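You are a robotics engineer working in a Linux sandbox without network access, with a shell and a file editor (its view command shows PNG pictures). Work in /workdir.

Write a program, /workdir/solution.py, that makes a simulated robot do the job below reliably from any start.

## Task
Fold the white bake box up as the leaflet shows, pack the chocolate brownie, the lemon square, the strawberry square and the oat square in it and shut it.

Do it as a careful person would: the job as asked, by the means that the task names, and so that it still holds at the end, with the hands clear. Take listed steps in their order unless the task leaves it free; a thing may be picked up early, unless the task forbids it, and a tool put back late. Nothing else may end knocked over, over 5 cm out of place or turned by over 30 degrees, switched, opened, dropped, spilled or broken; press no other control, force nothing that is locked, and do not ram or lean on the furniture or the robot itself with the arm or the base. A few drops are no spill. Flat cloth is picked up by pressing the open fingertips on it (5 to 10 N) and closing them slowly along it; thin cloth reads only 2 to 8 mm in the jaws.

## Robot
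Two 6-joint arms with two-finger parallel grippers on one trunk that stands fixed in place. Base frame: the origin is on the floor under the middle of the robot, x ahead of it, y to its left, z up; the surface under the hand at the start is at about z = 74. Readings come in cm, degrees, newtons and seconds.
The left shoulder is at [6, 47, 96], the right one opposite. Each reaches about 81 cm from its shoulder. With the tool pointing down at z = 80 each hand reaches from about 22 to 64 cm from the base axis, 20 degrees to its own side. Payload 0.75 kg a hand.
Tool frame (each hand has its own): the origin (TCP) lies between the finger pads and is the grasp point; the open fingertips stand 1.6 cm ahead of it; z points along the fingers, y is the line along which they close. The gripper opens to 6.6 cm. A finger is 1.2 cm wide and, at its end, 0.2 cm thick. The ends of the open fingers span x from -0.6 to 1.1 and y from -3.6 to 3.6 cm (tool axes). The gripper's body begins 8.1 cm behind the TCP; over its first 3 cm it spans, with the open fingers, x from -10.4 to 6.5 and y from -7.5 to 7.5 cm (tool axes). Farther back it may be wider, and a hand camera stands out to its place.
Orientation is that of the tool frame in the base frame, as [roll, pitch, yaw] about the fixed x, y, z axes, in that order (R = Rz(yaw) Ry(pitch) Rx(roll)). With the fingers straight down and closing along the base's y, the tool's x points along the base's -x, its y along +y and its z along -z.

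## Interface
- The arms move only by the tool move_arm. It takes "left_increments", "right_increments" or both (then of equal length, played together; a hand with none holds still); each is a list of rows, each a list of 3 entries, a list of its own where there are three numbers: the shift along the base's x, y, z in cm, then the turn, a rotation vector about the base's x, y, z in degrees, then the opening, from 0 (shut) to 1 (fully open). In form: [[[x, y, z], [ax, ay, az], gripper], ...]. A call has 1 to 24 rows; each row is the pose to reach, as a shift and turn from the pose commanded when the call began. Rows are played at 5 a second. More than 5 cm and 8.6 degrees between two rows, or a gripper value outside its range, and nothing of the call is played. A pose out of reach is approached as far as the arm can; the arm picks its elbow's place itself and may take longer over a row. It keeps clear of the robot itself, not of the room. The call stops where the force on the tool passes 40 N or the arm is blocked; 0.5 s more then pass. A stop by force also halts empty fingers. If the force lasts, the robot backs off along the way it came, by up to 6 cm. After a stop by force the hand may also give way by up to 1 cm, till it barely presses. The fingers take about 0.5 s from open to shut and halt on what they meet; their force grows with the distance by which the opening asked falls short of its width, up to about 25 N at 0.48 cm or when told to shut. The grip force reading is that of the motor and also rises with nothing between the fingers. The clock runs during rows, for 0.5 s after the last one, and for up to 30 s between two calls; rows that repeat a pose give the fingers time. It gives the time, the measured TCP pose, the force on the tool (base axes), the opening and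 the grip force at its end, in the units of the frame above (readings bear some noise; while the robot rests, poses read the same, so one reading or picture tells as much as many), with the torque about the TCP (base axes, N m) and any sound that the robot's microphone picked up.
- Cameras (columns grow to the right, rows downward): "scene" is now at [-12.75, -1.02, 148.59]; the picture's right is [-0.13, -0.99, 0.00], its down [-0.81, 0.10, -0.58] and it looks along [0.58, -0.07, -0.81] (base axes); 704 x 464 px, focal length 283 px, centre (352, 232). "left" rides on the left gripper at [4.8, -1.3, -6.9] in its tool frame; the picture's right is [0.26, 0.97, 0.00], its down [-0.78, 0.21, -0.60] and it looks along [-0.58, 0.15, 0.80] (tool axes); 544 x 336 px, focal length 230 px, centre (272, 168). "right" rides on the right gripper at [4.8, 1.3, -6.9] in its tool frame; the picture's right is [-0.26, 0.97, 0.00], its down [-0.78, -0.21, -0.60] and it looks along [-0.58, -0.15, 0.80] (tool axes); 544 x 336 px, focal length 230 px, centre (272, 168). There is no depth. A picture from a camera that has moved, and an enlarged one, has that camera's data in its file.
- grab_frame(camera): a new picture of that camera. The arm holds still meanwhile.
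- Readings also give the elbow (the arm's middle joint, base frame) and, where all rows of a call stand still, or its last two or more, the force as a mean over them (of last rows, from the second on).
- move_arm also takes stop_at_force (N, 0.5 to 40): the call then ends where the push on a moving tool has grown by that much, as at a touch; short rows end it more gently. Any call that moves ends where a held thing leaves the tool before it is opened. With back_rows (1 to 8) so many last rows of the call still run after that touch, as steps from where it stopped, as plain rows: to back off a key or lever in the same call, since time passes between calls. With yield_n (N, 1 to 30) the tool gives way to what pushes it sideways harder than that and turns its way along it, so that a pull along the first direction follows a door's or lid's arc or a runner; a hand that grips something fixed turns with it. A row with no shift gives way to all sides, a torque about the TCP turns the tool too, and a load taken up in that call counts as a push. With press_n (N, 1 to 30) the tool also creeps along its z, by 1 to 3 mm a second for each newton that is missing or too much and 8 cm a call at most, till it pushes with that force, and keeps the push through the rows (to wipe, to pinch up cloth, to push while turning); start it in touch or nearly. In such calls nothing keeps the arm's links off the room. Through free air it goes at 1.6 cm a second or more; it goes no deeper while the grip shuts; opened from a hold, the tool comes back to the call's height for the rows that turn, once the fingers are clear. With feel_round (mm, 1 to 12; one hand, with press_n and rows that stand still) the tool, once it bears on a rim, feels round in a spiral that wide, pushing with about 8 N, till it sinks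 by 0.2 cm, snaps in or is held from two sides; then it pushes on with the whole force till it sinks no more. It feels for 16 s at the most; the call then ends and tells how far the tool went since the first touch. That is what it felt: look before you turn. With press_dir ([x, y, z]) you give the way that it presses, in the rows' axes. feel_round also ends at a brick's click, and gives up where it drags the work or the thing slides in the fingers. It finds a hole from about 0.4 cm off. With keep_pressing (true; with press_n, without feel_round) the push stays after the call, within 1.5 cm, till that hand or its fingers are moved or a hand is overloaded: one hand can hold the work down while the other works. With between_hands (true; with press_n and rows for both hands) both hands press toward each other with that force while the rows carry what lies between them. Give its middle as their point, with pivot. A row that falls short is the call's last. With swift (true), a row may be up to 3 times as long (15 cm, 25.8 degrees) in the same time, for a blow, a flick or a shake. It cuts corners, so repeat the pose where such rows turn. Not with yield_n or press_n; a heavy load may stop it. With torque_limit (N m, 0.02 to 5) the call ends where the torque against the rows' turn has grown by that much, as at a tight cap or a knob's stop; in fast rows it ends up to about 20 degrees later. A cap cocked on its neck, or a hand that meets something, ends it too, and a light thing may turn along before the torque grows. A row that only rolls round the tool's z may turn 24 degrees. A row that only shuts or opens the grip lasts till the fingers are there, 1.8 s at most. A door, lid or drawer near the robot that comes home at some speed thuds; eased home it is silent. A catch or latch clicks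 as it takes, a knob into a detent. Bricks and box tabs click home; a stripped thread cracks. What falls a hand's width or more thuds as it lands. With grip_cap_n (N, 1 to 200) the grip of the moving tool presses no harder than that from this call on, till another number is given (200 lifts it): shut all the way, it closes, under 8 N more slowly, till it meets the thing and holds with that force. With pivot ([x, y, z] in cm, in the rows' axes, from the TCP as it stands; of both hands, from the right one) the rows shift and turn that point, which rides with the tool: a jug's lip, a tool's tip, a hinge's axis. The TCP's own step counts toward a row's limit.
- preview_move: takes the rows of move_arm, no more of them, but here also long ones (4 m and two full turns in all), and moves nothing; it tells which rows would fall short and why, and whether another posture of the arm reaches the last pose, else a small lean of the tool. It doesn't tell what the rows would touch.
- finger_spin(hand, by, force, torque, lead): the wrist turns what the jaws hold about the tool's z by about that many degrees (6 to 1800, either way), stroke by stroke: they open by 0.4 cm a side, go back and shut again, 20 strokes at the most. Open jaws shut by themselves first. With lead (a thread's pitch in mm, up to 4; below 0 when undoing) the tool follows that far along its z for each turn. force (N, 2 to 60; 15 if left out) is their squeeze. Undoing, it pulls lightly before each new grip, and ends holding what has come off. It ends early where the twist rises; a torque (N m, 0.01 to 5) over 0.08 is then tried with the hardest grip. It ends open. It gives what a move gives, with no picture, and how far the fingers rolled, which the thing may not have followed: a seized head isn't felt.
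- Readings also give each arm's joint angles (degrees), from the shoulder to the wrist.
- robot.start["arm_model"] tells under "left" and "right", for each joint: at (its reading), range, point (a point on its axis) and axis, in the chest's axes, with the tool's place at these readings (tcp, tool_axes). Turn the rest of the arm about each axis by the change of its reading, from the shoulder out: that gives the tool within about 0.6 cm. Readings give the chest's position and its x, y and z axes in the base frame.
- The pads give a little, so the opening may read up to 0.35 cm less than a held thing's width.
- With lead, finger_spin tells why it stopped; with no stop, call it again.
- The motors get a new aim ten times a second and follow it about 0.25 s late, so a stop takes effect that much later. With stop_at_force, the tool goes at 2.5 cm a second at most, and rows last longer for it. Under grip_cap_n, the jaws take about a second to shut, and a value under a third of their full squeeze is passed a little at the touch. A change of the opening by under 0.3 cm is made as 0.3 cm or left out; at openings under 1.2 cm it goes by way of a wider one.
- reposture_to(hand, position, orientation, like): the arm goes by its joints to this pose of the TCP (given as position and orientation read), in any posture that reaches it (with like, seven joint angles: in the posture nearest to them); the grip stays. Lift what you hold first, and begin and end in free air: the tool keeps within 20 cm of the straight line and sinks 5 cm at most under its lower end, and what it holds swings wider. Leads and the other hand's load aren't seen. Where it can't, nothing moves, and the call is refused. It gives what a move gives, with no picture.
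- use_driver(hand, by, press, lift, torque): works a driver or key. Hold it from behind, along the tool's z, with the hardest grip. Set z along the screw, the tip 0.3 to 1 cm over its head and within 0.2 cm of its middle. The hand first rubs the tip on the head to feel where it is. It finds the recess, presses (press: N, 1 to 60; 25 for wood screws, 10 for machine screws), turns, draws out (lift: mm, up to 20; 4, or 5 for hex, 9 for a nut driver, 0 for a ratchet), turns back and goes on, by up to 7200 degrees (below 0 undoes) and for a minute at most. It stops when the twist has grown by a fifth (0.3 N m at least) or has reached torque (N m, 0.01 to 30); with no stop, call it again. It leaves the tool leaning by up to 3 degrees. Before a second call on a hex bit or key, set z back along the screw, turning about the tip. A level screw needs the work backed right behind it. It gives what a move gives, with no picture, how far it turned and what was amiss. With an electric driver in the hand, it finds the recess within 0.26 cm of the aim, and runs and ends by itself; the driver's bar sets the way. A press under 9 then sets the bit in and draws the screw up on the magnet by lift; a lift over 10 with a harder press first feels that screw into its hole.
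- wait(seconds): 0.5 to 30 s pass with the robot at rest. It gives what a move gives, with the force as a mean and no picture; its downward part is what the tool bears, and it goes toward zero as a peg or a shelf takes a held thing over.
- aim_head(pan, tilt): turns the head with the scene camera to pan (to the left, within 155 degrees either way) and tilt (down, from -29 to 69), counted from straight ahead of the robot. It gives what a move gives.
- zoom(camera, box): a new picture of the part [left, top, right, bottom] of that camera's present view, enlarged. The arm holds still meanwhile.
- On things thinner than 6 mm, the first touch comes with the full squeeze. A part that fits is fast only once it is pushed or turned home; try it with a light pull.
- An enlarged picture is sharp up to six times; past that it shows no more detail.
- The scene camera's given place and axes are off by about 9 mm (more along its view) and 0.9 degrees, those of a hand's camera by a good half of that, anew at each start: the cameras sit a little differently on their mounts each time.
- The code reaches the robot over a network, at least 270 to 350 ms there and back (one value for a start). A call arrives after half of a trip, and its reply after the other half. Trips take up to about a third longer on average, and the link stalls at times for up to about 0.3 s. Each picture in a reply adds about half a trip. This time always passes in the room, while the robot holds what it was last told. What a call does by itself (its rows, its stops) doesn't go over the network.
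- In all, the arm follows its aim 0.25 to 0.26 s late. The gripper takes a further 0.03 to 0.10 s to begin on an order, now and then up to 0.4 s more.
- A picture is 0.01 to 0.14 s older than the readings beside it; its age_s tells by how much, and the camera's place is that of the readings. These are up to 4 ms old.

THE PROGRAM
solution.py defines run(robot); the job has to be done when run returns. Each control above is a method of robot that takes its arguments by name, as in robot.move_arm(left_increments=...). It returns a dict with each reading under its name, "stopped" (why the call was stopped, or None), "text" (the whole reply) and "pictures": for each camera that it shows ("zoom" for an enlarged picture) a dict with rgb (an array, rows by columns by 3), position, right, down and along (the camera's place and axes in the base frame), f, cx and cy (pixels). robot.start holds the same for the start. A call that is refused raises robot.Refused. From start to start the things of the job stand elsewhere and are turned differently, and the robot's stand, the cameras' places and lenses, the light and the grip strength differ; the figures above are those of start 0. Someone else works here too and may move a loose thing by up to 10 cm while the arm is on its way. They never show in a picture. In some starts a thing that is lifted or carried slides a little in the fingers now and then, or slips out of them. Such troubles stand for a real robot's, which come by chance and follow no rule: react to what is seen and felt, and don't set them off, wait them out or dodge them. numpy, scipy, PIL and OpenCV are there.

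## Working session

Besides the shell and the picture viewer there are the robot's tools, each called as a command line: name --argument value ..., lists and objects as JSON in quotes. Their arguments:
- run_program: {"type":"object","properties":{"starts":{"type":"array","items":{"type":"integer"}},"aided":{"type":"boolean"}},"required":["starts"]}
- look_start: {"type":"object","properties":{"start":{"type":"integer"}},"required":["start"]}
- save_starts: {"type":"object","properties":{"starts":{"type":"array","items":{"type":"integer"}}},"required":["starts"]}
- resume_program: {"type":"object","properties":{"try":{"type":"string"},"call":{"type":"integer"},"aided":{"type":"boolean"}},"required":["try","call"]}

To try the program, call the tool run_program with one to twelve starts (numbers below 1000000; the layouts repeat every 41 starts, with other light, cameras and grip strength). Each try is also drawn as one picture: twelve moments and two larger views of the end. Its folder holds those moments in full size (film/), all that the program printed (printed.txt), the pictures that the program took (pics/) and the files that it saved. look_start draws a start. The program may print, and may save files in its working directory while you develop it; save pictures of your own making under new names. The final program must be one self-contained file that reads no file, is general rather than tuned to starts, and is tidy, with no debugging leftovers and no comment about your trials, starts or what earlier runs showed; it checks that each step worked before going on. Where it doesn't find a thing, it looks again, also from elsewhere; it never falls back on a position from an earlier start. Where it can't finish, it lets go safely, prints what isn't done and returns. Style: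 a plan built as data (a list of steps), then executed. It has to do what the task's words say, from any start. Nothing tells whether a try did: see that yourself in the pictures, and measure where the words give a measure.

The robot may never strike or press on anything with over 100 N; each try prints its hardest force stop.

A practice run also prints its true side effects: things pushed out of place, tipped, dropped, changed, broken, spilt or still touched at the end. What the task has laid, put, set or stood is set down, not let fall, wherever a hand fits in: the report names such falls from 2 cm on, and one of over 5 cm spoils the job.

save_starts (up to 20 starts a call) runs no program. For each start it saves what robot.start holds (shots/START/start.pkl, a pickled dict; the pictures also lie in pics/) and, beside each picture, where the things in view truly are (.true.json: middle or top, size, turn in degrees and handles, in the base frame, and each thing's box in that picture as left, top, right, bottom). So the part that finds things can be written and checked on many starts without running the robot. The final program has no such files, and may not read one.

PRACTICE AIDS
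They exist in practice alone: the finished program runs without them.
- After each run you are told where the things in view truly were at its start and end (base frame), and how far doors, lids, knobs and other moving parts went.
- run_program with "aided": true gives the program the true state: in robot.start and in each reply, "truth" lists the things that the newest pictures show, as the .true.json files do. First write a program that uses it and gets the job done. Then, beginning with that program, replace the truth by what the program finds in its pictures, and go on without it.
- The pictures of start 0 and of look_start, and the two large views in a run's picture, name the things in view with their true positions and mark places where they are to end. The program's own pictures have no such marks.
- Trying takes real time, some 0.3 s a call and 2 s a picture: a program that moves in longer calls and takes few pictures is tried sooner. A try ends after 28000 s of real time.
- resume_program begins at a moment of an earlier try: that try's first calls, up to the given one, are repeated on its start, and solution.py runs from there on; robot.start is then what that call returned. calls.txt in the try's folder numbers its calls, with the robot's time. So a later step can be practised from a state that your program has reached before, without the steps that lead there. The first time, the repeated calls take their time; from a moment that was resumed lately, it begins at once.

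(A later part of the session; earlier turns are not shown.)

```bash
cd /workdir && ls && wc -l src/*.py mock.py && cat mock.py
```

```text
__pycache__
calfit.pkl
dv.py
exp.py
kin.py
last.sh
ld.py
lib1.py
main.py
mk.sh
mock.py
mont.py
old
pics
roll.py
runs
shots
solution.py
src
start0
sub.py
t1.py
t10.py
t11.py
t12.py
t13.py
t14.py
t15.py
t16.py
t2.py
t3.py
t4.py
t5.py
t6.py
t7.py
t8.py
t9.py
util.py
vis.py
   178 src/a_base.py
   116 src/b_box.py
   318 src/c_sight.py
   127 src/c_taste.py
   210 src/d_rig.py
    92 src/dev.py
   421 src/e_work.py
   378 src/f_fold.py
   150 src/g_lid.py
   167 src/h_pack.py
    88 src/z_plan.py
    86 mock.py
  2331 total
"""kinematic dry run of the whole plan: python3 mock.py start"""
import sys,glob,json
from ld import *
n=int(sys.argv[1]); T=layout(n); LIM={}
def flag(kind,v):
    k=(M.DEV['k'],kind)
    if v<min(0,LIM.get(k,9)):
        fr=sys._getframe(1)
        while fr.f_code.co_name in('move','<lambda>','_','play','act','call','f','move_arm','<listcomp>'): fr=fr.f_back
        WHO[k]=fr.f_code.co_name+'<'+fr.f_back.f_code.co_name+(str(np.degrees(RB.q[kind.split()[0]]).round()) if 'joint' in kind else '')
    LIM[k]=min(LIM.get(k,9),v)
WHO={}
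class Robot:
    class Refused(Exception): pass
    def __init__(s):
        s.start=pickle.load(open(f'/workdir/shots/{n}/start.pkl','rb')); s.start.pop('truth',0); S=Sight(); s.arms={h:Arm(h,S,s.start) for h in SIDE}
        s.pose={h:forward(h,a.q_read) for h,a in s.arms.items()}; s.q={h:a.q_read for h,a in s.arms.items()}; s.g={h:1 for h in SIDE}
    def reply(s):
        r=dict(stopped=None,text='time')
        for h,(p,R) in s.pose.items():
            q=s.q[h]=inverse(h,p,R,s.q[h])
            r.update({h+'_position':list(p),h+'_orientation':list(Rotation.from_matrix(R).as_euler('xyz',degrees=True)),h+'_joint angles':list(np.degrees(np.insert(q,2,0))),h+'_width':s.g[h]*6.6,h+'_gripper_force':0,h+'_ft_force':[0,0,18],h+'_torque':[0,0,0]})
        return r
    def move_arm(s,**k):
        B=M.DEV['B']
        for h in SIDE:
            rows=k.get(h+'_increments')
            if rows:
                assert len(rows)<=24; p,R=s.pose[h]
                for d,a,g in rows:
                    s.pose[h]=(p+d,rotation(np.radians(a))@R); s.g[h]=g; q=s.q[h]=inverse(h,*s.pose[h],s.q[h])
                    flag(h+' joint',np.degrees(min(*(q-JOINT_LOW),*(JOINT_HIGH-q)))); flag(h+' reach',.05-np.linalg.norm(forward(h,q)[0]-s.pose[h][0]))
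        r=s.reply()
        for h,a in B.arms.items():
            if h+'_increments' in k:
                p,R=forward(h,a.q_wanted)
                r.update({h+'_position':list(p),h+'_orientation':list(Rotation.from_matrix(R).as_euler('xyz',degrees=True)),h+'_width':4.3 if a.wanted.gap==SNUG else a.wanted.opening})
        if k.get('grip_cap_n')==6: r['text']+='\nheard: click, click'
        return r
    def reposture_to(s,hand,position,orientation,like=None): s.pose[hand]=(np.array(position),Rotation.from_euler('xyz',orientation,degrees=True).as_matrix()); return s.reply()
    def aim_head(s,**k): return s.reply()
    def grab_frame(s,camera): return dict(text='',pictures={camera:s.start['pictures'][camera]})
    def zoom(s,camera,box): return dict(text='',pictures={'zoom':s.start['pictures']['scene']})
@patch(Arm,'command_for')
def _(old,arm,po):
    c=old(arm,po); B=M.DEV['B']; h=arm.hand; k=M.DEV['k']
    if k>1:
        flag(h+' room',B.room(h,po)+2)
        if k not in(18,19,21): flag(h+' box',B.clearance(h,po,[M.DEV.get('moving','')]))
        a,b=(arm_spheres(x,y.q_wanted,y.wanted.opening) for x,y in B.arms.items()); flag('apart',(np.linalg.norm(a[:,None,:3]-b[:,:3],axis=2)-a[:,None,3]-b[:,3]).min())
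        pts=finger_points(po); flag(h+' slate',np.maximum(outside(pts,B.slate,SLATE_HALF),pts[:,2]-75.2).min()-.2*(k!=20))
        if k!=20: flag(h+' cake',min(c.gap_to(pts).min() for c in B.cakes.values())-.5)
        if 'travel' in [sys._getframe(i).f_code.co_name for i in range(2,8)]: flag(h+' travel',B.clearance(h,po,fingers=True)-.2)
    return c
CAKES={k:Cake(np.array(T[k]['centre']),T[k]['yaw'],.8) for k in TINTS}
def survey(B,_):
    b=T['white bake box']; B.sight.expect_place([*b['centre'][:2],b['yaw']],.1); B.white=dict.fromkeys(['left','right',None]); B.overview=B.rig.shot()
    sl=T['slate board']; B.slate=np.array([*sl['centre'][:2],sl['yaw']])
    B.near_edge={3:29.5}.get(n,17); B.far_edge=max(LEAFLET_FOOT,B.corners()[:,0].max()-5)
M.survey=survey
Bench.find_cakes=lambda B:setattr(B,'cakes',dict(CAKES))
Sight.evidence=lambda S,shot,x:np.ones(50)
Sight.block_arms=lambda S,shot:None
def look(B):
    S=B.sight
    if len(B.guesses)>1: [S.expect_fold(k,v,.1) for k,v in B.guesses[0].items()]
    B.guesses=[{}]
    for k,v in M.DEV.pop('ends',{}).items(): S.expect_fold(k,v,.1)
    S.expect_place(S.place,.1); S.doubt(PANELS,.1); return True
Bench.look=look
@patch(Bench,'expect_folding')
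def _(old,B,name,goal,nb):
    a=B.sight.fold(name); M.DEV['moving']=name; M.DEV.setdefault('ends',{})[name]=max(a,min(a+50,springs_back_to(goal)-{'back wall':7}.get(name,0),{'left side':84,'right side':84}.get(name,99))); old(B,name,goal,nb)
M.fit_cake=lambda S,shot,w,middle,reach:min(CAKES.values(),key=lambda c:np.linalg.norm(c.middle-middle))
tk,ly=M.take_cake,M.lay_cake
def take(B,cake,way): M.DEV['cake']=[k for k,c in CAKES.items() if c is cake][0]; log('  take',M.DEV['cake'],way); PK.append('%s%s%d:%.2f'%(M.DEV['cake'][0],way.hand[0].upper(),way.lean,way.merit)); return tk(B,cake,way)
def lay(B,h,pose):
    ly(B,h,pose); m=pose.tip-.8*pose.R[:,2]*[1,1,0]; m[2]=74+B.base_height(m)+1; CAKES[M.DEV['cake']]=Cake(m,bearing(pose.R[:,1]),.8)
M.take_cake,M.lay_cake=take,lay; PK=[]; PL=[]
br=M.bring
def bring_(B,goal):
    t='%.0f,%.0f,%.0f'%tuple(goal)
    if t not in PL[-1:]: PL.append(t)
    br(B,goal)
M.bring=bring_
RB=Robot(); M.run(RB); sys.stdout.write('%d %s | %s | %s\n'%(n,' '.join(PL),' '.join(PK),'; '.join('%d %s %.1f %s'%(*k,v,WHO[k]) for k,v in LIM.items() if v<0)))
```

```bash
cd /workdir && cat src/a_base.py src/b_box.py
```

```text
"""Fold the white bake box, pack the four cakes in it and shut it.

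Lengths are in cm, forces in N, joint values and rotation vectors in radians,
all other angles in degrees.
"""
import re
from contextlib import contextmanager, suppress
from dataclasses import dataclass, field, replace
from functools import cache, partial
from itertools import permutations
from typing import Callable

import cv2
import numpy as np
from scipy.spatial.transform import Rotation

TABLE = 74.0
UP = np.array([0.0, 0.0, 1.0])


class Trouble(Exception):
    """A step has not worked."""


# --------------------------------------------------------------------------
# Rotations
# --------------------------------------------------------------------------

def unit(v):
    return v / (np.linalg.norm(v, axis=-1, keepdims=True) + 1e-12)


def rotation(vector):
    return Rotation.from_rotvec(vector).as_matrix()


def rotation_vector(R):
    return Rotation.from_matrix(R).as_rotvec()


def turn(axis, degrees):
    return rotation(unit(np.asarray(axis, float)) * np.radians(degrees))


def angle_between(A, B):
    return np.degrees(np.linalg.norm(rotation_vector(A @ B.T)))


def about_y(a):
    c, s = np.cos(a), np.sin(a)
    return np.array([[c, 0, s], [0, 1, 0], [-s, 0, c]])


def about_z(a):
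    c, s = np.cos(a), np.sin(a)
    return np.array([[c, -s, 0], [s, c, 0], [0, 0, 1]])


def sine(degrees):
    return np.sin(np.radians(degrees))


def cosine(degrees):
    return np.cos(np.radians(degrees))


def heading(degrees):
    return about_z(np.radians(degrees))[:, 0]


def bearing(v):
    return np.degrees(np.arctan2(v[1], v[0]))


def pointing_down(closing):
    """The tool's axes with the fingers straight down and closing along a level direction."""
    return np.column_stack([np.cross(UP, closing), closing, -UP])


def leaning(toward, degrees):
    """The turn that carries the wrist over toward a level direction."""
    return turn(np.cross(UP, toward), degrees)


# --------------------------------------------------------------------------
# The arms
# --------------------------------------------------------------------------

SIDE = {"left": 1, "right": -1}
PLATFORM_FRONT, PLATFORM_TOP = 16.5, 83.3    # of the base that the arms stand on
UPPER_ARM, ELBOW_OFFSET, FOREARM, HAND = 30.585, np.radians(11.23), 30.0, 19.97
JOINT_LOW = np.radians([-175, -104, 2, -175, -105, -175])
JOINT_HIGH = np.radians([175, 70, 178, 175, 126, 175])
FULL_GAP = 6.6


def shoulder(hand):
    return np.array([6.0, 47.0 * SIDE[hand], 96.0])


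def chain(hand, q):
    """The TCP, the tool's axes, and each joint's axis and a point on it."""
    s, root = SIDE[hand], shoulder(hand)
    waist = about_z(-s * q[0])
    elbow = root + waist @ about_y(q[1] + ELBOW_OFFSET)[:, 2] * UPPER_ARM
    forearm = waist @ about_y(q[1] + q[2])
    wrist = elbow + forearm[:, 2] * FOREARM
    rolled = forearm @ about_z(-s * q[3])
    R = rolled @ about_y(q[4]) @ about_z(-s * q[5])
    axes = np.array([-s * UP, waist[:, 1], waist[:, 1], -s * forearm[:, 2], rolled[:, 1], -s * R[:, 2]])
    return wrist + R[:, 2] * HAND, R, axes, np.array([root, root, elbow, wrist, wrist, wrist])


def forward(hand, q):
    return chain(hand, q)[:2]


def inverse(hand, p, R, near=np.array([0, 0, 0, 0, 1.5, 0])):
    """The joint values for a tool pose, with the elbow up and the wrist nearest to a posture."""
    s, d = SIDE[hand], p - R[:, 2] * HAND - shoulder(hand)
    span = np.clip(np.linalg.norm(d), 1.0, UPPER_ARM + FOREARM - 1e-3)
    slope = np.arctan2(np.hypot(d[0], d[1]), d[2])
    q1 = -s * np.arctan2(d[1], d[0])
    q2 = slope - np.arccos((UPPER_ARM ** 2 + span ** 2 - FOREARM ** 2) / (2 * UPPER_ARM * span)) - ELBOW_OFFSET
    q3 = slope + np.arccos((FOREARM ** 2 + span ** 2 - UPPER_ARM ** 2) / (2 * FOREARM * span)) - q2
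    M = (about_z(-s * q1) @ about_y(q2 + q3)).T @ R
    bend, roll, spin = np.arccos(np.clip(M[2, 2], -1, 1)), np.arctan2(M[1, 2], M[0, 2]), np.arctan2(M[2, 1], -M[2, 0])
    wrists = np.array([[-s * roll, bend, -s * spin], [-s * (roll + np.pi), -bend, -s * (spin + np.pi)]])
    change = (wrists - near[3:] + np.pi) % (2 * np.pi) - np.pi
    return np.r_[q1, q2, q3, near[3:] + change[np.argmin(np.abs(change).sum(1))]]


def gravity_torques(hand, q):
    """What the links' weight puts on each joint, in N m."""
    tcp, _, axes, points = chain(hand, q)
    root, elbow, wrist = points[1:4]
    links = [(0.79, root + 0.7 * (elbow - root), 2), (0.32, elbow + 0.35 * (wrist - elbow), 3),
             (0.41, elbow + 0.83 * (wrist - elbow), 4), (0.115, wrist + 0.23 * (tcp - wrist), 5),
             (0.6, wrist + 0.65 * (tcp - wrist), 6)]
    torques = np.zeros(6)
    for mass, middle, joints in links:
        torques[:joints] -= 0.0981 * mass * np.cross(axes, middle - points)[:joints, 2]
    return torques


def fingertip(side, width):
    """A fingertip (side -1 or 1), or the point between them (0), in the tool's frame."""
    return np.array([0.25, side * width / 2, 1.6])


def finger_edges(side):
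    """Points along the four edges of a finger (or of both, shut: side 0), from its tip, in the tool's axes."""
    return np.array([(x * (0.6 + 0.25 * h), y * (0.2 + 0.38 * h) * (y * side >= 0), -h)
                     for h in np.arange(0, 5.5, 0.1) for x in (-1, 1) for y in (-1, 1)])


def hand_spheres(hand, width):
    """Balls (x, y, z, radius) that fill the gripper above its fingers, in the tool's frame."""
    balls = [(0, y, -9.8, 2.5) for y in (-5.4, -2.7, 0, 2.7, 5.4)]
    balls += [(0.2, s * (width / 2 + 1.3), -5.6, 2.4) for s in (-1, 1)]
    balls += [(0, 0, -13, 4), (0, 0, -16.5, 3.6), (0, 0, -20, 3.8), (-7.8, 0, -10.6, 3.2), (-4.2, 0, -12.5, 2.4),
              (5.0, -1.3 * SIDE[hand], -7.4, 1.8)]
    return np.array(balls, float)


def finger_spheres(width):
    return np.array([(0.25, s * (width / 2 + 0.5 * r), z, r) for s in (-1, 1)
                     for z, r in ((1.0, 0.6), (-0.2, 1.0), (-1.7, 1.5), (-3.4, 2.0))])


def arm_spheres(hand, q, width):
    """Balls that fill a whole arm, in the base frame; the fingers' eight come first."""
    tcp, R, _, points = chain(hand, q)
    balls = np.vstack([finger_spheres(width), hand_spheres(hand, width)])
    balls[:, :3] = balls[:, :3] @ R.T + tcp
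    links = [np.c_[np.linspace(a, b, 8), np.full(8, r)] for a, b, r in ((*points[2:4], 4.0), (*points[1:3], 5.0))]
    return np.vstack([balls, *links])


# --------------------------------------------------------------------------
# The box: x runs across it, y from its front to the lid, the origin lies
# under the middle of its floor
# --------------------------------------------------------------------------

CARD = 0.3


@dataclass
class Panel:
    """A part of the flat blank."""
    parent: str     # the panel that it hangs on
    crease: tuple   # the middle of that crease
    out: tuple      # the way from the crease to the panel's far edge
    outline: list
    cut: list       # which sides of the outline are cut edges

    def __post_init__(self):
        self.crease, self.out = np.array([*self.crease, 0.0]), np.array([*self.out, 0.0])
        self.outline = np.array(self.outline, float)
        self.axis = np.cross(self.out, UP)
        self.length = max(step for step in np.arange(0, 17, 0.05) if cv2.pointPolygonTest(
            np.float32(self.outline), tuple((self.crease + step * self.out)[:2]), True) > -0.01)
        self.hull = cv2.convexHull(np.float32(self.outline))[:, 0].astype(float)
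        self.normals = unit(np.roll(self.hull, -1, 0) - self.hull)[:, ::-1] * [1, -1]

    def beyond(self, points):
        """How far points of the panel's plane lie outside it; less than zero inside."""
        return (points[:, :2] @ self.normals.T - (self.hull * self.normals).sum(1)).max(1)


def blank_panels():
    def whole(half):
        return half + [(-x, y) for x, y in half[::-1]]

    inner = [(7.9, -14.25), (7.65, -18.9), (6.2, -18.9), (6.0, -19.2), (3.0, -19.2), (2.8, -18.9)]
    panels = {
        "floor": Panel(None, (0, 0), (0, 1), whole([(8.15, -8.65), (8.15, 8.65)]), []),
        "front wall": Panel("floor", (0, -8.65), (0, -1), whole([(8.3, -8.65), (8.3, -13.55)]), [0, 2]),
        "wall top": Panel("front wall", (0, -13.55), (0, -1), whole([(7.9, -13.55), (7.9, -14.25)]), []),
        "inner wall": Panel("wall top", (0, -14.25), (0, -1), whole(inner), [0, 1, 3, 5, 7, 9, 10]),
        "back wall": Panel("floor", (0, 8.65), (0, 1), whole([(8.15, 8.65), (8.15, 13.65)]), [0, 2]),
        "lid": Panel("back wall", (0, 13.65), (0, 1), whole([(7.75, 13.65), (7.75, 29.95)]), []),
        "lid flap": Panel("lid", (0, 29.95), (0, 1), whole([(7.25, 29.95), (6.05, 34.05)]), [0, 1, 2]),
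    }
    side = [(8.15, -8.4), (13, -8.4), (13, 8.4), (8.15, 8.4)]
    front_ear = [(8.5, -8.4), (8.5, -14.25), (11.9, -14.25), (12.85, -12.2), (12.85, -8.4)]
    back_ear = [(8.5, 8.4), (8.5, 14.1), (11.9, 14.1), (12.85, 12.1), (12.85, 8.4)]
    wing = [(7.75, 14.3), (8.6, 14.4), (9.3, 14.9), (10.3, 15.9), (11.8, 18.8), (11.8, 27.7), (7.75, 29.3)]
    for name, s in (("left", -1), ("right", 1)):
        flip = np.array([s, 1])
        panels[f"{name} side"] = Panel("floor", (8.15 * s, 0), (s, 0), side * flip, [1])
        panels[f"{name} front ear"] = Panel(f"{name} side", (10.7 * s, -8.4), (0, -1), front_ear * flip, [0, 1, 2, 3])
        panels[f"{name} back ear"] = Panel(f"{name} side", (10.7 * s, 8.4), (0, 1), back_ear * flip, [0, 1, 2, 3])
        panels[f"{name} lid wing"] = Panel("lid", (7.75 * s, 23.2), (s, 0), wing * flip, [2, 3, 4, 5])
    return panels


def edge_points(spacing=0.4):
    """Points along the panels' outlines and the slots: place, outward direction, panel, and whether it is cut there."""
    points = []
    for number, panel in enumerate(PANELS.values()):
        for k, (a, b) in enumerate(zip(panel.outline, np.roll(panel.outline, -1, 0))):
            length = np.linalg.norm(b - a)
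            out = np.array([b[1] - a[1], a[0] - b[0]]) / length
            out *= np.sign(out @ (a - panel.outline.mean(0)))
            for u in np.linspace(0.2, length - 0.2, int(length / spacing)):
                points.append((*(a + (b - a) * u / length), 0, *out, 0, number, k in panel.cut))
    for x in np.arange(3.0, 6.1, spacing):
        points += [(s * x, y, 0, 0, out, 0, 0, True) for s in (-1, 1) for y, out in ((-7.7, -1), (-8.15, 1))]
    points = np.array(points)
    return points[:, :3], points[:, 3:6], points[:, 6].astype(int), points[:, 7].astype(bool)


def springs_back_to(angle):
    """Where a crease comes to rest that was bent this far."""
    return 0.59 * angle - 7


def lineage(name):
    """The creases that a panel hangs on."""
    return [name] + lineage(PANELS[name].parent) if PANELS[name].parent else []


PANELS = blank_panels()
NUMBER = {name: k for k, name in enumerate(PANELS)}
CARRIES = np.array([[other in lineage(name) for other in PANELS] for name in PANELS])
PANELS_ON = {name: [other for other, panel in PANELS.items() if panel.parent == name] for name in PANELS}
EDGE_POINT, EDGE_OUT, EDGE_PANEL, EDGE_CUT = edge_points()


def panel_frames(folds):
    """Each panel's turn and shift from the flat blank's mid-plane into the box's frame."""
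    R, t = np.tile(np.eye(3), (len(PANELS), 1, 1)), np.tile(UP * CARD / 2, (len(PANELS), 1))
    bends = rotation(np.array([p.axis for p in PANELS.values()]) * np.radians(folds)[:, None])
    for k, panel in enumerate(PANELS.values()):
        if panel.parent:
            j = NUMBER[panel.parent]
            R[k], t[k] = R[j] @ bends[k], t[j] + R[j] @ (panel.crease - bends[k] @ panel.crease)
    return R, t


def box_corners(folds):
    """Each panel's corners in the box's frame."""
    return [panel.hull @ R[:, :2].T + t for panel, R, t in zip(PANELS.values(), *panel_frames(folds))]


def hidden_by_panels(points, owners, eye, frames):
    hidden = np.zeros(len(points), bool)
    for k, (panel, R, t) in enumerate(zip(PANELS.values(), *frames)):
        a, b = (eye - t) @ R, (points - t) @ R
        crossing = np.flatnonzero((a[2] * b[:, 2] < 0) & (owners != k))
        at = a[:2] + (b[crossing, :2] - a[:2]) * (a[2] / (a[2] - b[crossing, 2]))[:, None]
        hidden[crossing] |= panel.beyond(at) < 0
    return hidden
```

```bash
cd /workdir && cat src/c_sight.py src/c_taste.py
```

```text
# --------------------------------------------------------------------------
# Seeing the box
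# --------------------------------------------------------------------------

FINGER_HULL = [(1.7, (-0.6, 0.9), (-0.1, 0.3)), (-3.8, (-1.9, 2.2), (-0.2, 2.3)), (-6.0, (-2.5, 2.6), (-1.0, 3.6))]


def sample(image, uv):
    if not uv.size:
        return np.zeros(uv.shape[:-1] + image.shape[2:], image.dtype)
    rows = np.float32(uv).reshape(len(uv), -1, 2)
    values = cv2.remap(image, rows[..., 0], rows[..., 1], cv2.INTER_LINEAR, borderMode=cv2.BORDER_REPLICATE)
    return values.reshape(uv.shape[:-1] + image.shape[2:])


def whiteness(rgb):
    """The colour of a picture's whitest parts, and a map that is 1 on such card and 0 on wood and on cut edges."""
    soft = cv2.GaussianBlur(np.float32(rgb), (0, 0), 0.8)
    level = soft.min(2)
    white = np.median(soft[level >= np.percentile(level, 92)], 0) + 1
    return white, np.float32(2 * soft[..., 2] / white[2] - soft[..., 0] / white[0])


class Shot:
    """A picture, with its camera and with the arms as they stood."""

    def __init__(self, picture, hand, arms):
        self.hand, self.rgb = hand, picture["rgb"]
        self.f, self.centre = picture["f"], np.array([picture["cx"], picture["cy"]]) - 0.5
        self.R = Rotation.from_matrix(np.transpose([picture["right"], picture["down"], picture["along"]])).as_matrix()
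        self.p = np.array(picture["position"], float)
        self.arms = {name: (arm.q_read, arm.width) for name, arm in arms.items()}
        self.white, self.card = whiteness(self.rgb)
        self.blocked = np.zeros(self.card.shape, np.uint8)
        if hand:
            tcp, R = forward(hand, arms[hand].q_read)
            self.R, self.p = R.T @ self.R, (self.p - tcp) @ R

    def pixels(self, seen):
        """Where points that are given in the camera's frame lie in the picture."""
        return seen[..., :2] / np.maximum(seen[..., 2:], 0.5) * self.f + self.centre

    def rays(self, every):
        """The directions of a grid of pixels in the camera's frame."""
        v, u = np.mgrid[:self.card.shape[0]:every, :self.card.shape[1]:every] + (every - 1) / 2
        return unit(np.dstack([u - self.centre[0], v - self.centre[1], np.full(u.shape, self.f)]))

    def clear(self, uv):
        inside = (uv > 2).all(-1) & (uv < np.array(self.card.shape[::-1]) - 3).all(-1)
        return inside & (sample(self.blocked, uv) == 0)


class Sight:
    """One estimate, with its uncertainty, of the arms' and cameras' errors and of the box's place and folds.

    Each arm has six joint offsets and a turn and shift of its camera; the scene camera has a turn and shift.
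    """
    PART = {"left": slice(0, 12), "right": slice(12, 24), "scene": slice(24, 30), "place": slice(30, 33),
            "folds": slice(33, 33 + len(PANELS))}

    def __init__(self):
        self.reset()

    def reset(self):
        arm = np.r_[np.radians([1, 1, 1, 3, 2, 3]), [0.006] * 3, [0.4] * 3]
        spread = np.r_[arm, arm, [0.012] * 3, [0.8] * 3, 2, 2, 3, [0.01] * len(PANELS)]
        self.x, self.P = np.zeros(len(spread)), np.diag(spread ** 2)

    def offsets(self, hand):
        return self.x[self.PART[hand]][:6]

    @property
    def place(self):
        return self.x[self.PART["place"]].copy()

    @property
    def folds(self):
        return self.x[self.PART["folds"]].copy()

    def fold(self, name):
        return self.folds[NUMBER[name]]

    @property
    def doubtful(self):
        """Which folds are known only roughly."""
        return np.diag(self.P)[self.PART["folds"]] > 3.0 ** 2

    def forget(self, index, value, spread):
        self.x[index] = value
        self.P[index], self.P[:, index] = 0, 0
        self.P[index, index] = np.square(spread)

    def expect_place(self, place, spread):
        self.forget(np.r_[self.PART["place"]], place, [spread, spread, 2.5 * spread])

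    def expect_fold(self, name, angle, spread):
        self.forget(self.PART["folds"].start + NUMBER[name], angle, spread)

    def doubt(self, names, spread):
        for name in names:
            self.expect_fold(name, self.fold(name), spread)

    def loosen(self, place, folds):
        """Allow for at least this much change of the place and of every crease that is bent."""
        spread, least = np.sqrt(np.diag(self.P)), folds * (abs(self.folds) > 4)
        self.expect_place(self.place, max(place, spread[self.PART["place"]][0]))
        self.forget(np.r_[self.PART["folds"]], self.folds, np.maximum(least, spread[self.PART["folds"]]))

    def keep_errors(self):
        """Take the arms' and cameras' errors as known from now on."""
        index = np.arange(self.PART["place"].start)
        self.forget(index, self.x[index], np.full(len(index), 1e-5))

    @staticmethod
    def shake(shot):
        """How far a camera's turn and place stray from one shot to the next."""
        return np.array([0.002] * 3 + [0.04] * 3) * (1 if shot.hand else 0.05)

    def camera(self, shot, x=None):
        """The true axes and place of a shot's camera in the base frame."""
        x = self.x if x is None else x
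        error = x[self.PART[shot.hand or "scene"]]
        if not shot.hand:
            return shot.R @ rotation(error[:3]), shot.p + shot.R @ error[3:]
        tcp, R = forward(shot.hand, shot.arms[shot.hand][0] + error[:6])
        return R @ rotation(error[6:9]) @ shot.R, tcp + R @ (shot.p + error[9:])

    def eye(self, shot, x):
        """The same in the box's frame."""
        (R, p), place = self.camera(shot, x), x[self.PART["place"]]
        box = about_z(np.radians(place[2]))
        return box.T @ R, (p - [*place[:2], TABLE]) @ box

    def eye_slopes(self, shot, x):
        """How the camera's turn, its shift and the folds follow each entry of the estimate."""
        R, p = self.eye(shot, x)
        slopes = np.zeros((6 + len(PANELS), len(x)))
        slopes[6:, self.PART["folds"]] = np.eye(len(PANELS))
        for k in np.r_[self.PART[shot.hand or "scene"], self.PART["place"]]:
            moved, shifted = self.eye(shot, x + 1e-4 * np.eye(len(x))[k])
            slopes[:6, k] = np.r_[(R.T @ moved)[[2, 0, 1], [1, 2, 0]], shifted - p] / 1e-4
        return slopes

    def block_arms(self, shot):
        """Mark the parts of the picture that the robot covers."""
        R, p = self.camera(shot)
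        rays = shot.rays(1) @ R.T
        shot.blocked[:] = (p[0] + rays[..., 0] * (PLATFORM_TOP - p[2]) / rays[..., 2] < PLATFORM_FRONT + 0.5) \
            & (rays[..., 2] < 0) & (p[0] < PLATFORM_FRONT)
        for hand, (q, width) in shot.arms.items():
            q = q + self.offsets(hand)
            if hand == shot.hand:
                tcp, axes = forward(hand, q)
                for s in (-1, 1):
                    rings = [[(x, s * (y + width / 2), z) for x in xs for y in ys] for z, xs, ys in FINGER_HULL]
                    for a, b in zip(rings, rings[1:]):
                        seen = (np.linspace(a, b, 6).reshape(-1, 3) @ axes.T + tcp - p) @ R
                        cv2.fillConvexPoly(shot.blocked, cv2.convexHull(np.int32(shot.pixels(seen))), 1)
                continue
            balls = arm_spheres(hand, q, width)
            seen = (balls[:, :3] - p) @ R
            tangent = np.sqrt(np.maximum((seen ** 2).sum(1) - (balls[:, 3] + 0.7) ** 2, 0))
            shot.blocked |= cv2.resize(np.uint8((shot.rays(4) @ seen.T > tangent).any(2)), shot.card.shape[::-1])
        shot.blocked = cv2.dilate(shot.blocked, np.ones((11, 11), np.uint8))

    @staticmethod
    def edges(p, frames):
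        """The edge points on the faces that are turned toward an eye, and the panels' axes there."""
        turns, shifts = frames[0][EDGE_PANEL], frames[1][EDGE_PANEL]
        face = np.sign(((p - shifts) * turns[:, :, 2]).sum(1))
        return np.einsum("nij,nj->ni", turns, EDGE_POINT + np.outer(face, UP * CARD / 2)) + shifts, turns

    def outline(self, shot, R, p, folds):
        """The edge points, their pixels, the outward normals there, and which of them should show as edges."""
        frames = panel_frames(folds)
        points, turns = self.edges(p, frames)
        out, rays = np.einsum("nij,nj->ni", turns, EDGE_OUT), unit(points - p)
        seen, along = (points - p) @ R, np.cross(out, turns[:, :, 2])
        uv, across = shot.pixels(seen), unit(np.cross(along, rays))
        across *= np.sign((across * out).sum(1))[:, None]
        normal = unit((shot.pixels(seen + 0.05 * along @ R) - uv)[:, ::-1] * [1, -1])
        normal *= np.sign((normal * (shot.pixels(seen + 0.05 * across @ R) - uv)).sum(1))[:, None]
        on_ground = ~hidden_by_panels(points + 0.14 * across + 40 * rays, -1, p, frames)
        shows_cut = EDGE_CUT & ((out * rays).sum(1) < -0.3)
        hidden = hidden_by_panels(points, EDGE_PANEL, p, frames) | (seen[:, 2] < 2)
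        return points, uv, normal, (on_ground | shows_cut) & ~hidden

    def rough_fit(self, shot, x):
        """The likeliest of many guesses at where the camera stands to the box."""
        R, p = self.eye(shot, x)
        points, _, normal, shown = self.outline(shot, R, p, x[self.PART["folds"]])
        shown &= ~(CARRIES @ self.doubtful)[EDGE_PANEL]
        points, normal, slopes = points[shown], normal[shown], self.eye_slopes(shot, x)[:6]
        spread = slopes @ self.P @ slopes.T + np.diag(self.shake(shot) ** 2)
        root, random = np.linalg.cholesky(spread), np.random.default_rng(0)
        pixels_per_cm, best = shot.f / np.linalg.norm(p), np.zeros(6)
        for scale, blur in ((1.2, 0.5), (0.4, 0.3), (0.15, 0.12)):
            soft = cv2.GaussianBlur(np.clip(shot.card, 0.1, 0.6), (0, 0), max(1.5, blur * pixels_per_cm))
            slope = np.dstack([cv2.Sobel(soft, -1, 1, 0), cv2.Sobel(soft, -1, 0, 1)])
            draws = np.vstack([best, best + scale * random.standard_normal((700, 6))])
            moves = draws @ root.T
            uv = shot.pixels((points - p - moves[:, None, 3:]) @ (R @ rotation(moves[:, :3])))
            score = (np.maximum(-(sample(slope, uv) * normal).sum(-1), 0) * shot.clear(uv)).sum(1)
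            best = draws[np.argmax(score * (1 - 0.004 * (draws ** 2).sum(1)))]
        return x + self.P @ slopes.T @ np.linalg.solve(spread, root @ best)

    def evidence(self, shot, x):
        """For each edge point that should show, how plainly the card ends there (0 to 1); else not a number."""
        points, uv, normal, shown = self.outline(shot, *self.eye(shot, x), x[self.PART["folds"]])
        steps = np.linspace(-0.3, 0.3, 9) * shot.f / np.linalg.norm(self.eye(shot, x)[1])
        profile = np.maximum(sample(shot.card, uv[:, None] + steps[:, None] * normal[:, None]), 0)
        drop = ((profile[:, :5] - profile[:, 4:]) / (profile[:, :5] + 0.15)) * [0.7, 0.9, 1, 0.9, 0.7]
        return np.where(shown & shot.clear(uv), np.clip(2.5 * drop.max(1) - 0.25, 0, 1), np.nan)

    def scan_folds(self, shot, x):
        """Try each doubtful fold through its range, from the floor outward."""
        unknown, x = self.doubtful, x.copy()
        for k in np.flatnonzero(unknown):
            unknown[k], index = False, self.PART["folds"].start + k
            counted = ~(CARRIES @ unknown)[EDGE_PANEL]
            draws = np.linspace(-2.5, 2.5, 51)
            angles, scores = self.x[index] + draws * np.sqrt(self.P[index, index]), -draws ** 2 / 2
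            for i, x[index] in enumerate(angles):
                scores[i] += np.nansum(self.evidence(shot, x)[counted] - 0.4)
            x[index] = angles[np.argmax(scores)]
        return x

    def match(self, shot, x, reach):
        """Pair edge points with the steps from light to dark that lie within reach (pixels) of them."""
        _, uv, normal, shown = self.outline(shot, *self.eye(shot, x), x[self.PART["folds"]])
        which = np.flatnonzero(shown & shot.clear(uv))
        uv, normal, steps = uv[which], normal[which], np.arange(-reach - 1, reach + 1.1, 0.5)
        profile = sample(shot.card, uv[:, None] + steps[:, None] * normal[:, None])
        drop, steps = profile[:, :-4] - profile[:, 4:], steps[2:-2]
        k = np.clip(np.argmax(drop * np.exp(-0.5 * (steps / reach) ** 2), 1), 1, len(steps) - 2)
        a, b, c = (drop[np.arange(len(k)), k + i] for i in (-1, 0, 1))
        offset = steps[k] + 0.5 * np.clip((a - c) / (2 * (a - 2 * b + c) - 1e-9), -1, 1)
        return which, uv + offset[:, None] * normal, normal, np.clip(b / 0.15, 0, 1) ** 2

    def equations(self, shot, x, matched, reach):
        """The normal equations of one shot's matches."""
        which, targets, normal, strength = matched
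        (R, p), folds = self.eye(shot, x), x[self.PART["folds"]]
        turns, shifts = panel_frames(folds)
        points = self.edges(p, (turns, shifts))[0][which]
        seen = (points - p) @ R
        miss = ((shot.pixels(seen) - targets) * normal).sum(1)
        pull = shot.f / seen[:, 2:] * np.c_[normal, -(normal * seen[:, :2]).sum(1) / seen[:, 2]]
        axes = np.einsum("kij,kj->ki", turns, [panel.axis for panel in PANELS.values()])
        creases = np.einsum("kij,kj->ki", turns, [panel.crease for panel in PANELS.values()]) + shifts
        swing = np.radians(np.cross(axes, points[:, None] - creases)) * CARRIES[EDGE_PANEL[which], :, None]
        J = np.c_[np.cross(pull, seen), -pull @ R.T, np.einsum("ni,nki->nk", pull @ R.T, swing)]
        noise = np.hypot(0.8, 0.04 * np.linalg.norm(pull, axis=1))
        weight = strength / (1 + (miss / (noise * reach / 4)) ** 2) ** 2
        A, b = J.T @ (J * (weight / noise ** 2)[:, None]), J.T @ (weight * miss / noise ** 2)
        loss = A[:, :6] @ np.linalg.inv(A[:6, :6] + np.diag(self.shake(shot) ** -2))
        slopes = self.eye_slopes(shot, x)
        return slopes.T @ (A - loss @ A[:6]) @ slopes, slopes.T @ (b - loss @ b[:6])

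    def refine(self, shots, x):
        """The estimate that best fits the shots and what is known, and its uncertainty."""
        known = np.linalg.inv(self.P)
        for reach in (8, 6, 4, 4) if shots[-1].hand else (5, 4, 3):
            matches = [self.match(shot, x, reach) for shot in shots]
            for _ in range(2):
                parts = [self.equations(shot, x, m, reach) for shot, m in zip(shots, matches)]
                total = known + sum(part[0] for part in parts)
                x = x - np.linalg.solve(total, known @ (x - self.x) + sum(part[1] for part in parts))
        return x, np.linalg.inv(total)

    def agreement(self, shot, x):
        """The share of the edges that are where an estimate has them."""
        evidence = self.evidence(shot, x)
        return np.nansum(evidence) / max(np.isfinite(evidence).sum(), 40)

    def see(self, shot):
        """Take a shot in, if the box is found in it."""
        x, P = self.refine([shot], self.scan_folds(shot, self.rough_fit(shot, self.x)))
        found = self.agreement(shot, x) > 0.6
        if found:
            self.x, self.P = x, (P + P.T) / 2
        return found

    def top_view(self, shot, height, x_range=(10, 90), y_range=(-70, 90)):
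        """A level plane, two pixels to the cm and rows along the base's x: its places and their pixels in a shot."""
        R, p = self.camera(shot)
        x, y = np.meshgrid(np.arange(*x_range, 0.5), np.arange(*y_range, 0.5), indexing="ij")
        places = np.dstack([x, y, np.full(x.shape, height)])
        return places, shot.pixels((places - p) @ R)

    def search(self, shot):
        """Find the box anywhere on the table by its light shape on dark ground."""
        places, uv = self.top_view(shot, TABLE)
        grey, clear = np.float32(sample(shot.rgb, uv).min(2)), shot.clear(uv)
        light = np.clip(3.5 * grey / np.percentile(grey[clear], 97) - 1.75, -0.5, 0.5) * clear
        ray, corners = np.array([*self.place[:2], TABLE]) - self.camera(shot)[1], box_corners(self.folds)

        def shape(yaw):
            turned = [part @ about_z(np.radians(yaw)).T for part in corners]
            return [part[:, :2] - part[:, 2:] * ray[:2] / ray[2] for part in turned]

        self.expect_place(best_match(light, places, shape, range(-90, 91, 2)), 1.0)


def best_match(likeness, places, shape, yaws):
    """Where and how turned a shape (polygons for a yaw) best covers the likely part of a top view, and no more."""
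    best = (-np.inf, None)
    for yaw in yaws:
        mask = np.zeros((161, 161), np.uint8)
        for corners in shape(yaw):
            cv2.fillPoly(mask, [np.int32(np.round(corners[:, ::-1] * 2 + 80))], 1)
        rim = cv2.dilate(mask, np.ones((9, 9), np.uint8)) - mask
        score = cv2.filter2D(np.float32(likeness), -1, np.float32(mask / mask.sum() - rim / rim.sum()),
                             borderType=cv2.BORDER_CONSTANT)
        at = np.unravel_index(np.argmax(score), score.shape)
        best = max(best, (score[at], (*places[at][:2], yaw)))
    return np.array(best[1])


# --------------------------------------------------------------------------
# Seeing the cakes, the slate and the table
# --------------------------------------------------------------------------

# Lightness, red over green and green over blue, as logarithms and against the white card.
TINTS = {"chocolate brownie": (-1.2, 0.35, 0.22), "lemon square": (-0.5, 0.13, 0.9),
         "strawberry square": (-0.5, 0.52, -0.1), "oat square": (-0.38, 0.16, 0.38)}
TINT_WEIGHTS = np.float32([0.35, 1, 1])
CAKE_WIDTH, CAKE_HEIGHT, SLATE_HEIGHT = 5.0, 2.0, 1.2
CAKE_CORNERS = np.array([(x, y, z) for x in (-1, 1) for y in (-1, 1) for z in (-1, 1)]) \
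    * [CAKE_WIDTH / 2, CAKE_WIDTH / 2, CAKE_HEIGHT / 2]
PLAIN_FIT = 0.42
SLATE_HALF = np.array([5.5, 16.5])


def rectangle(low, high):
    return np.array([low, (high[0], low[1]), high, (low[0], high[1])], float)


def placed(points, place):
    """Level points of a thing's own frame when it stands at a place (x, y, yaw)."""
    return points @ about_z(np.radians(place[2]))[:2, :2].T + place[:2]


def outside(points, place, half):
    """How far points lie outside a rectangle; less than zero inside."""
    return (abs((points[..., :2] - place[:2]) @ about_z(np.radians(place[2]))[:2, :2]) - half).max(-1)


def overlap(a, b):
    return cv2.intersectConvexConvex(np.float32(a), np.float32(b))[0] > 0


@dataclass(eq=False)
class Cake:
    middle: np.ndarray
    yaw: float = 0.0
    fit: float = 0.0    # how plainly its outline showed, from 0 to about 1

    @property
    def place(self):
        return np.array([*self.middle[:2], self.yaw])

    def outline(self):
        """Points round the cake at half its height."""
        corners = placed(rectangle([-CAKE_WIDTH / 2] * 2, [CAKE_WIDTH / 2] * 2), self.place)
        return np.insert(np.linspace(corners, np.roll(corners, 1, 0), 6).reshape(-1, 2), 2, self.middle[2], axis=1)

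    def gap_to(self, points):
        """How far points stay from the cake."""
        beside = outside(points, self.place, CAKE_WIDTH / 2)
        return np.maximum(beside, points[..., 2] - self.middle[2] - CAKE_HEIGHT / 2)


def tint(rgb, white):
    r, g, b = np.moveaxis(np.log((np.float32(rgb) + 2) / np.float32(white)), -1, 0)
    return np.dstack([(r + g + b) / 3, r - g, g - b])


def fit_cake(sight, shot, white, middle, reach):
    """The block near a place whose outline best follows the steps of colour in a shot."""
    (R, p), tints = sight.camera(shot), tint(cv2.GaussianBlur(shot.rgb, (0, 0), 0.8), white)
    looks = np.dstack([np.clip(2.5 * (tints[..., 1] + tints[..., 2]), 0.25, 1.1), 0.3 * tints[..., 0]])
    best, yaws = Cake(middle), np.arange(0, 90, 7.5)
    for step, span, spin in ((0.3, reach, 2.5), (0.12, 0.36, 1.0), (0.04, 0.12, 0.0)):
        soft = cv2.GaussianBlur(looks, (0, 0), max(0.6, 0.6 * step * shot.f / np.linalg.norm(middle - p)))
        grid = np.arange(-span, span + 0.01, step)
        middles, best = best.middle + np.array([(x, y, 0) for x in grid for y in grid]), Cake(best.middle)
        for yaw in yaws:
            corners = CAKE_CORNERS @ about_z(np.radians(yaw)).T
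            seen = shot.pixels((corners + middles.mean(0) - p) @ R)
            ring = corners[cv2.convexHull(np.float32(seen), returnPoints=False)[:, 0]]
            outline = np.vstack([np.linspace(a, b, int(2 * np.linalg.norm(b - a)) + 2)[1:-1]
                                 for a, b in zip(ring, np.roll(ring, 1, 0))])
            inner, outer = (shot.pixels((middles[:, None] + outline * (1 + s * (0.04 + step / 4)) - p) @ R)
                            for s in (-1, 1))
            steps, clear = sample(soft, inner) - sample(soft, outer), shot.clear(outer)
            fits = ((steps[..., 0] + abs(steps[..., 1])) * clear).sum(1) / np.maximum(clear.sum(1), 0.6 * len(outline))
            if fits.max() > best.fit:
                best = Cake(middles[np.argmax(fits)], yaw, fits.max())
        yaws = best.yaw + spin * np.arange(-3, 4)
    return best


def kind_of(sight, shot, white, cake):
    """Which of the cakes has the colour of a block's top."""
    R, p = sight.camera(shot)
    top = cake.middle + UP * CAKE_HEIGHT / 2 + [(x, y, 0) for x in np.linspace(-1.5, 1.5, 9) for y in np.linspace(-1.5, 1.5, 9)]
    seen = np.median(tint(sample(shot.rgb, shot.pixels((top[None] - p) @ R)), white)[0], 0)
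    return min(TINTS, key=lambda name: np.linalg.norm((seen - TINTS[name]) * TINT_WEIGHTS))


def spot_cakes(sight, shot, white):
    """For each cake, the places in a wide shot where a patch of its colour stands out, likeliest first."""
    places, uv = sight.top_view(shot, TABLE + 2.7, (18, 80), (-62, 50))
    tints, clear, spots = tint(sample(shot.rgb, uv), white) * TINT_WEIGHTS, shot.clear(uv), {}
    patch = cv2.GaussianBlur(tints, (0, 0), 1.8)
    around = [np.roll(cv2.GaussianBlur(tints, (0, 0), 1.0), np.int32(np.round(8.6 * heading(a)[:2])), (0, 1))
              for a in range(0, 360, 30)]
    contrast = np.minimum(np.percentile(np.linalg.norm(around - patch, axis=-1), 25, axis=0), 0.3)
    for name, own in TINTS.items():
        score = np.where(clear, 1.5 * contrast - np.linalg.norm(patch - own * TINT_WEIGHTS, axis=-1), -9)
        peaks = (score == cv2.dilate(score, np.ones((11, 11)))) & (score > -0.1)
        spots[name] = places[peaks][np.argsort(-score[peaks])[:4]]
    return spots


def find_slate(sight, shot, white, near_edge, spots):
    """The place of the grey board; spots with a cake count for it."""
    places, uv = sight.top_view(shot, TABLE + SLATE_HEIGHT, (near_edge, 80), (-62, 30))
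    rgb = sample(shot.rgb, uv) / white
    card = 2 * rgb[..., 2] - rgb[..., 0]
    likeness = (np.clip(card / 0.1 - 0.8, 0, 1) - np.clip(card / 0.15 - 4.2, 0, 1) - 0.4) * shot.clear(uv)
    for spot in spots:
        likeness[np.linalg.norm((places - spot)[..., :2], axis=2) < 2.5] = 2.5
    return best_match(likeness, places, lambda yaw: [placed(rectangle(-SLATE_HALF, SLATE_HALF), [0, 0, yaw])],
                      range(0, 180, 2))


def find_table_edge(sight, shot, within):
    """The x of the table's near edge, or of where it goes out of sight, given an x that lies on the table."""
    places, uv = sight.top_view(shot, TABLE, (17, max(within, 22)), (0, 36))
    level = np.log(np.float32(sample(shot.rgb, uv)) + 8)
    steps = np.linalg.norm(level[2:] - level[:-2], axis=2) > 0.3
    return np.median(np.where(steps, places[1:-1, :, 0], 17).max(0))
```

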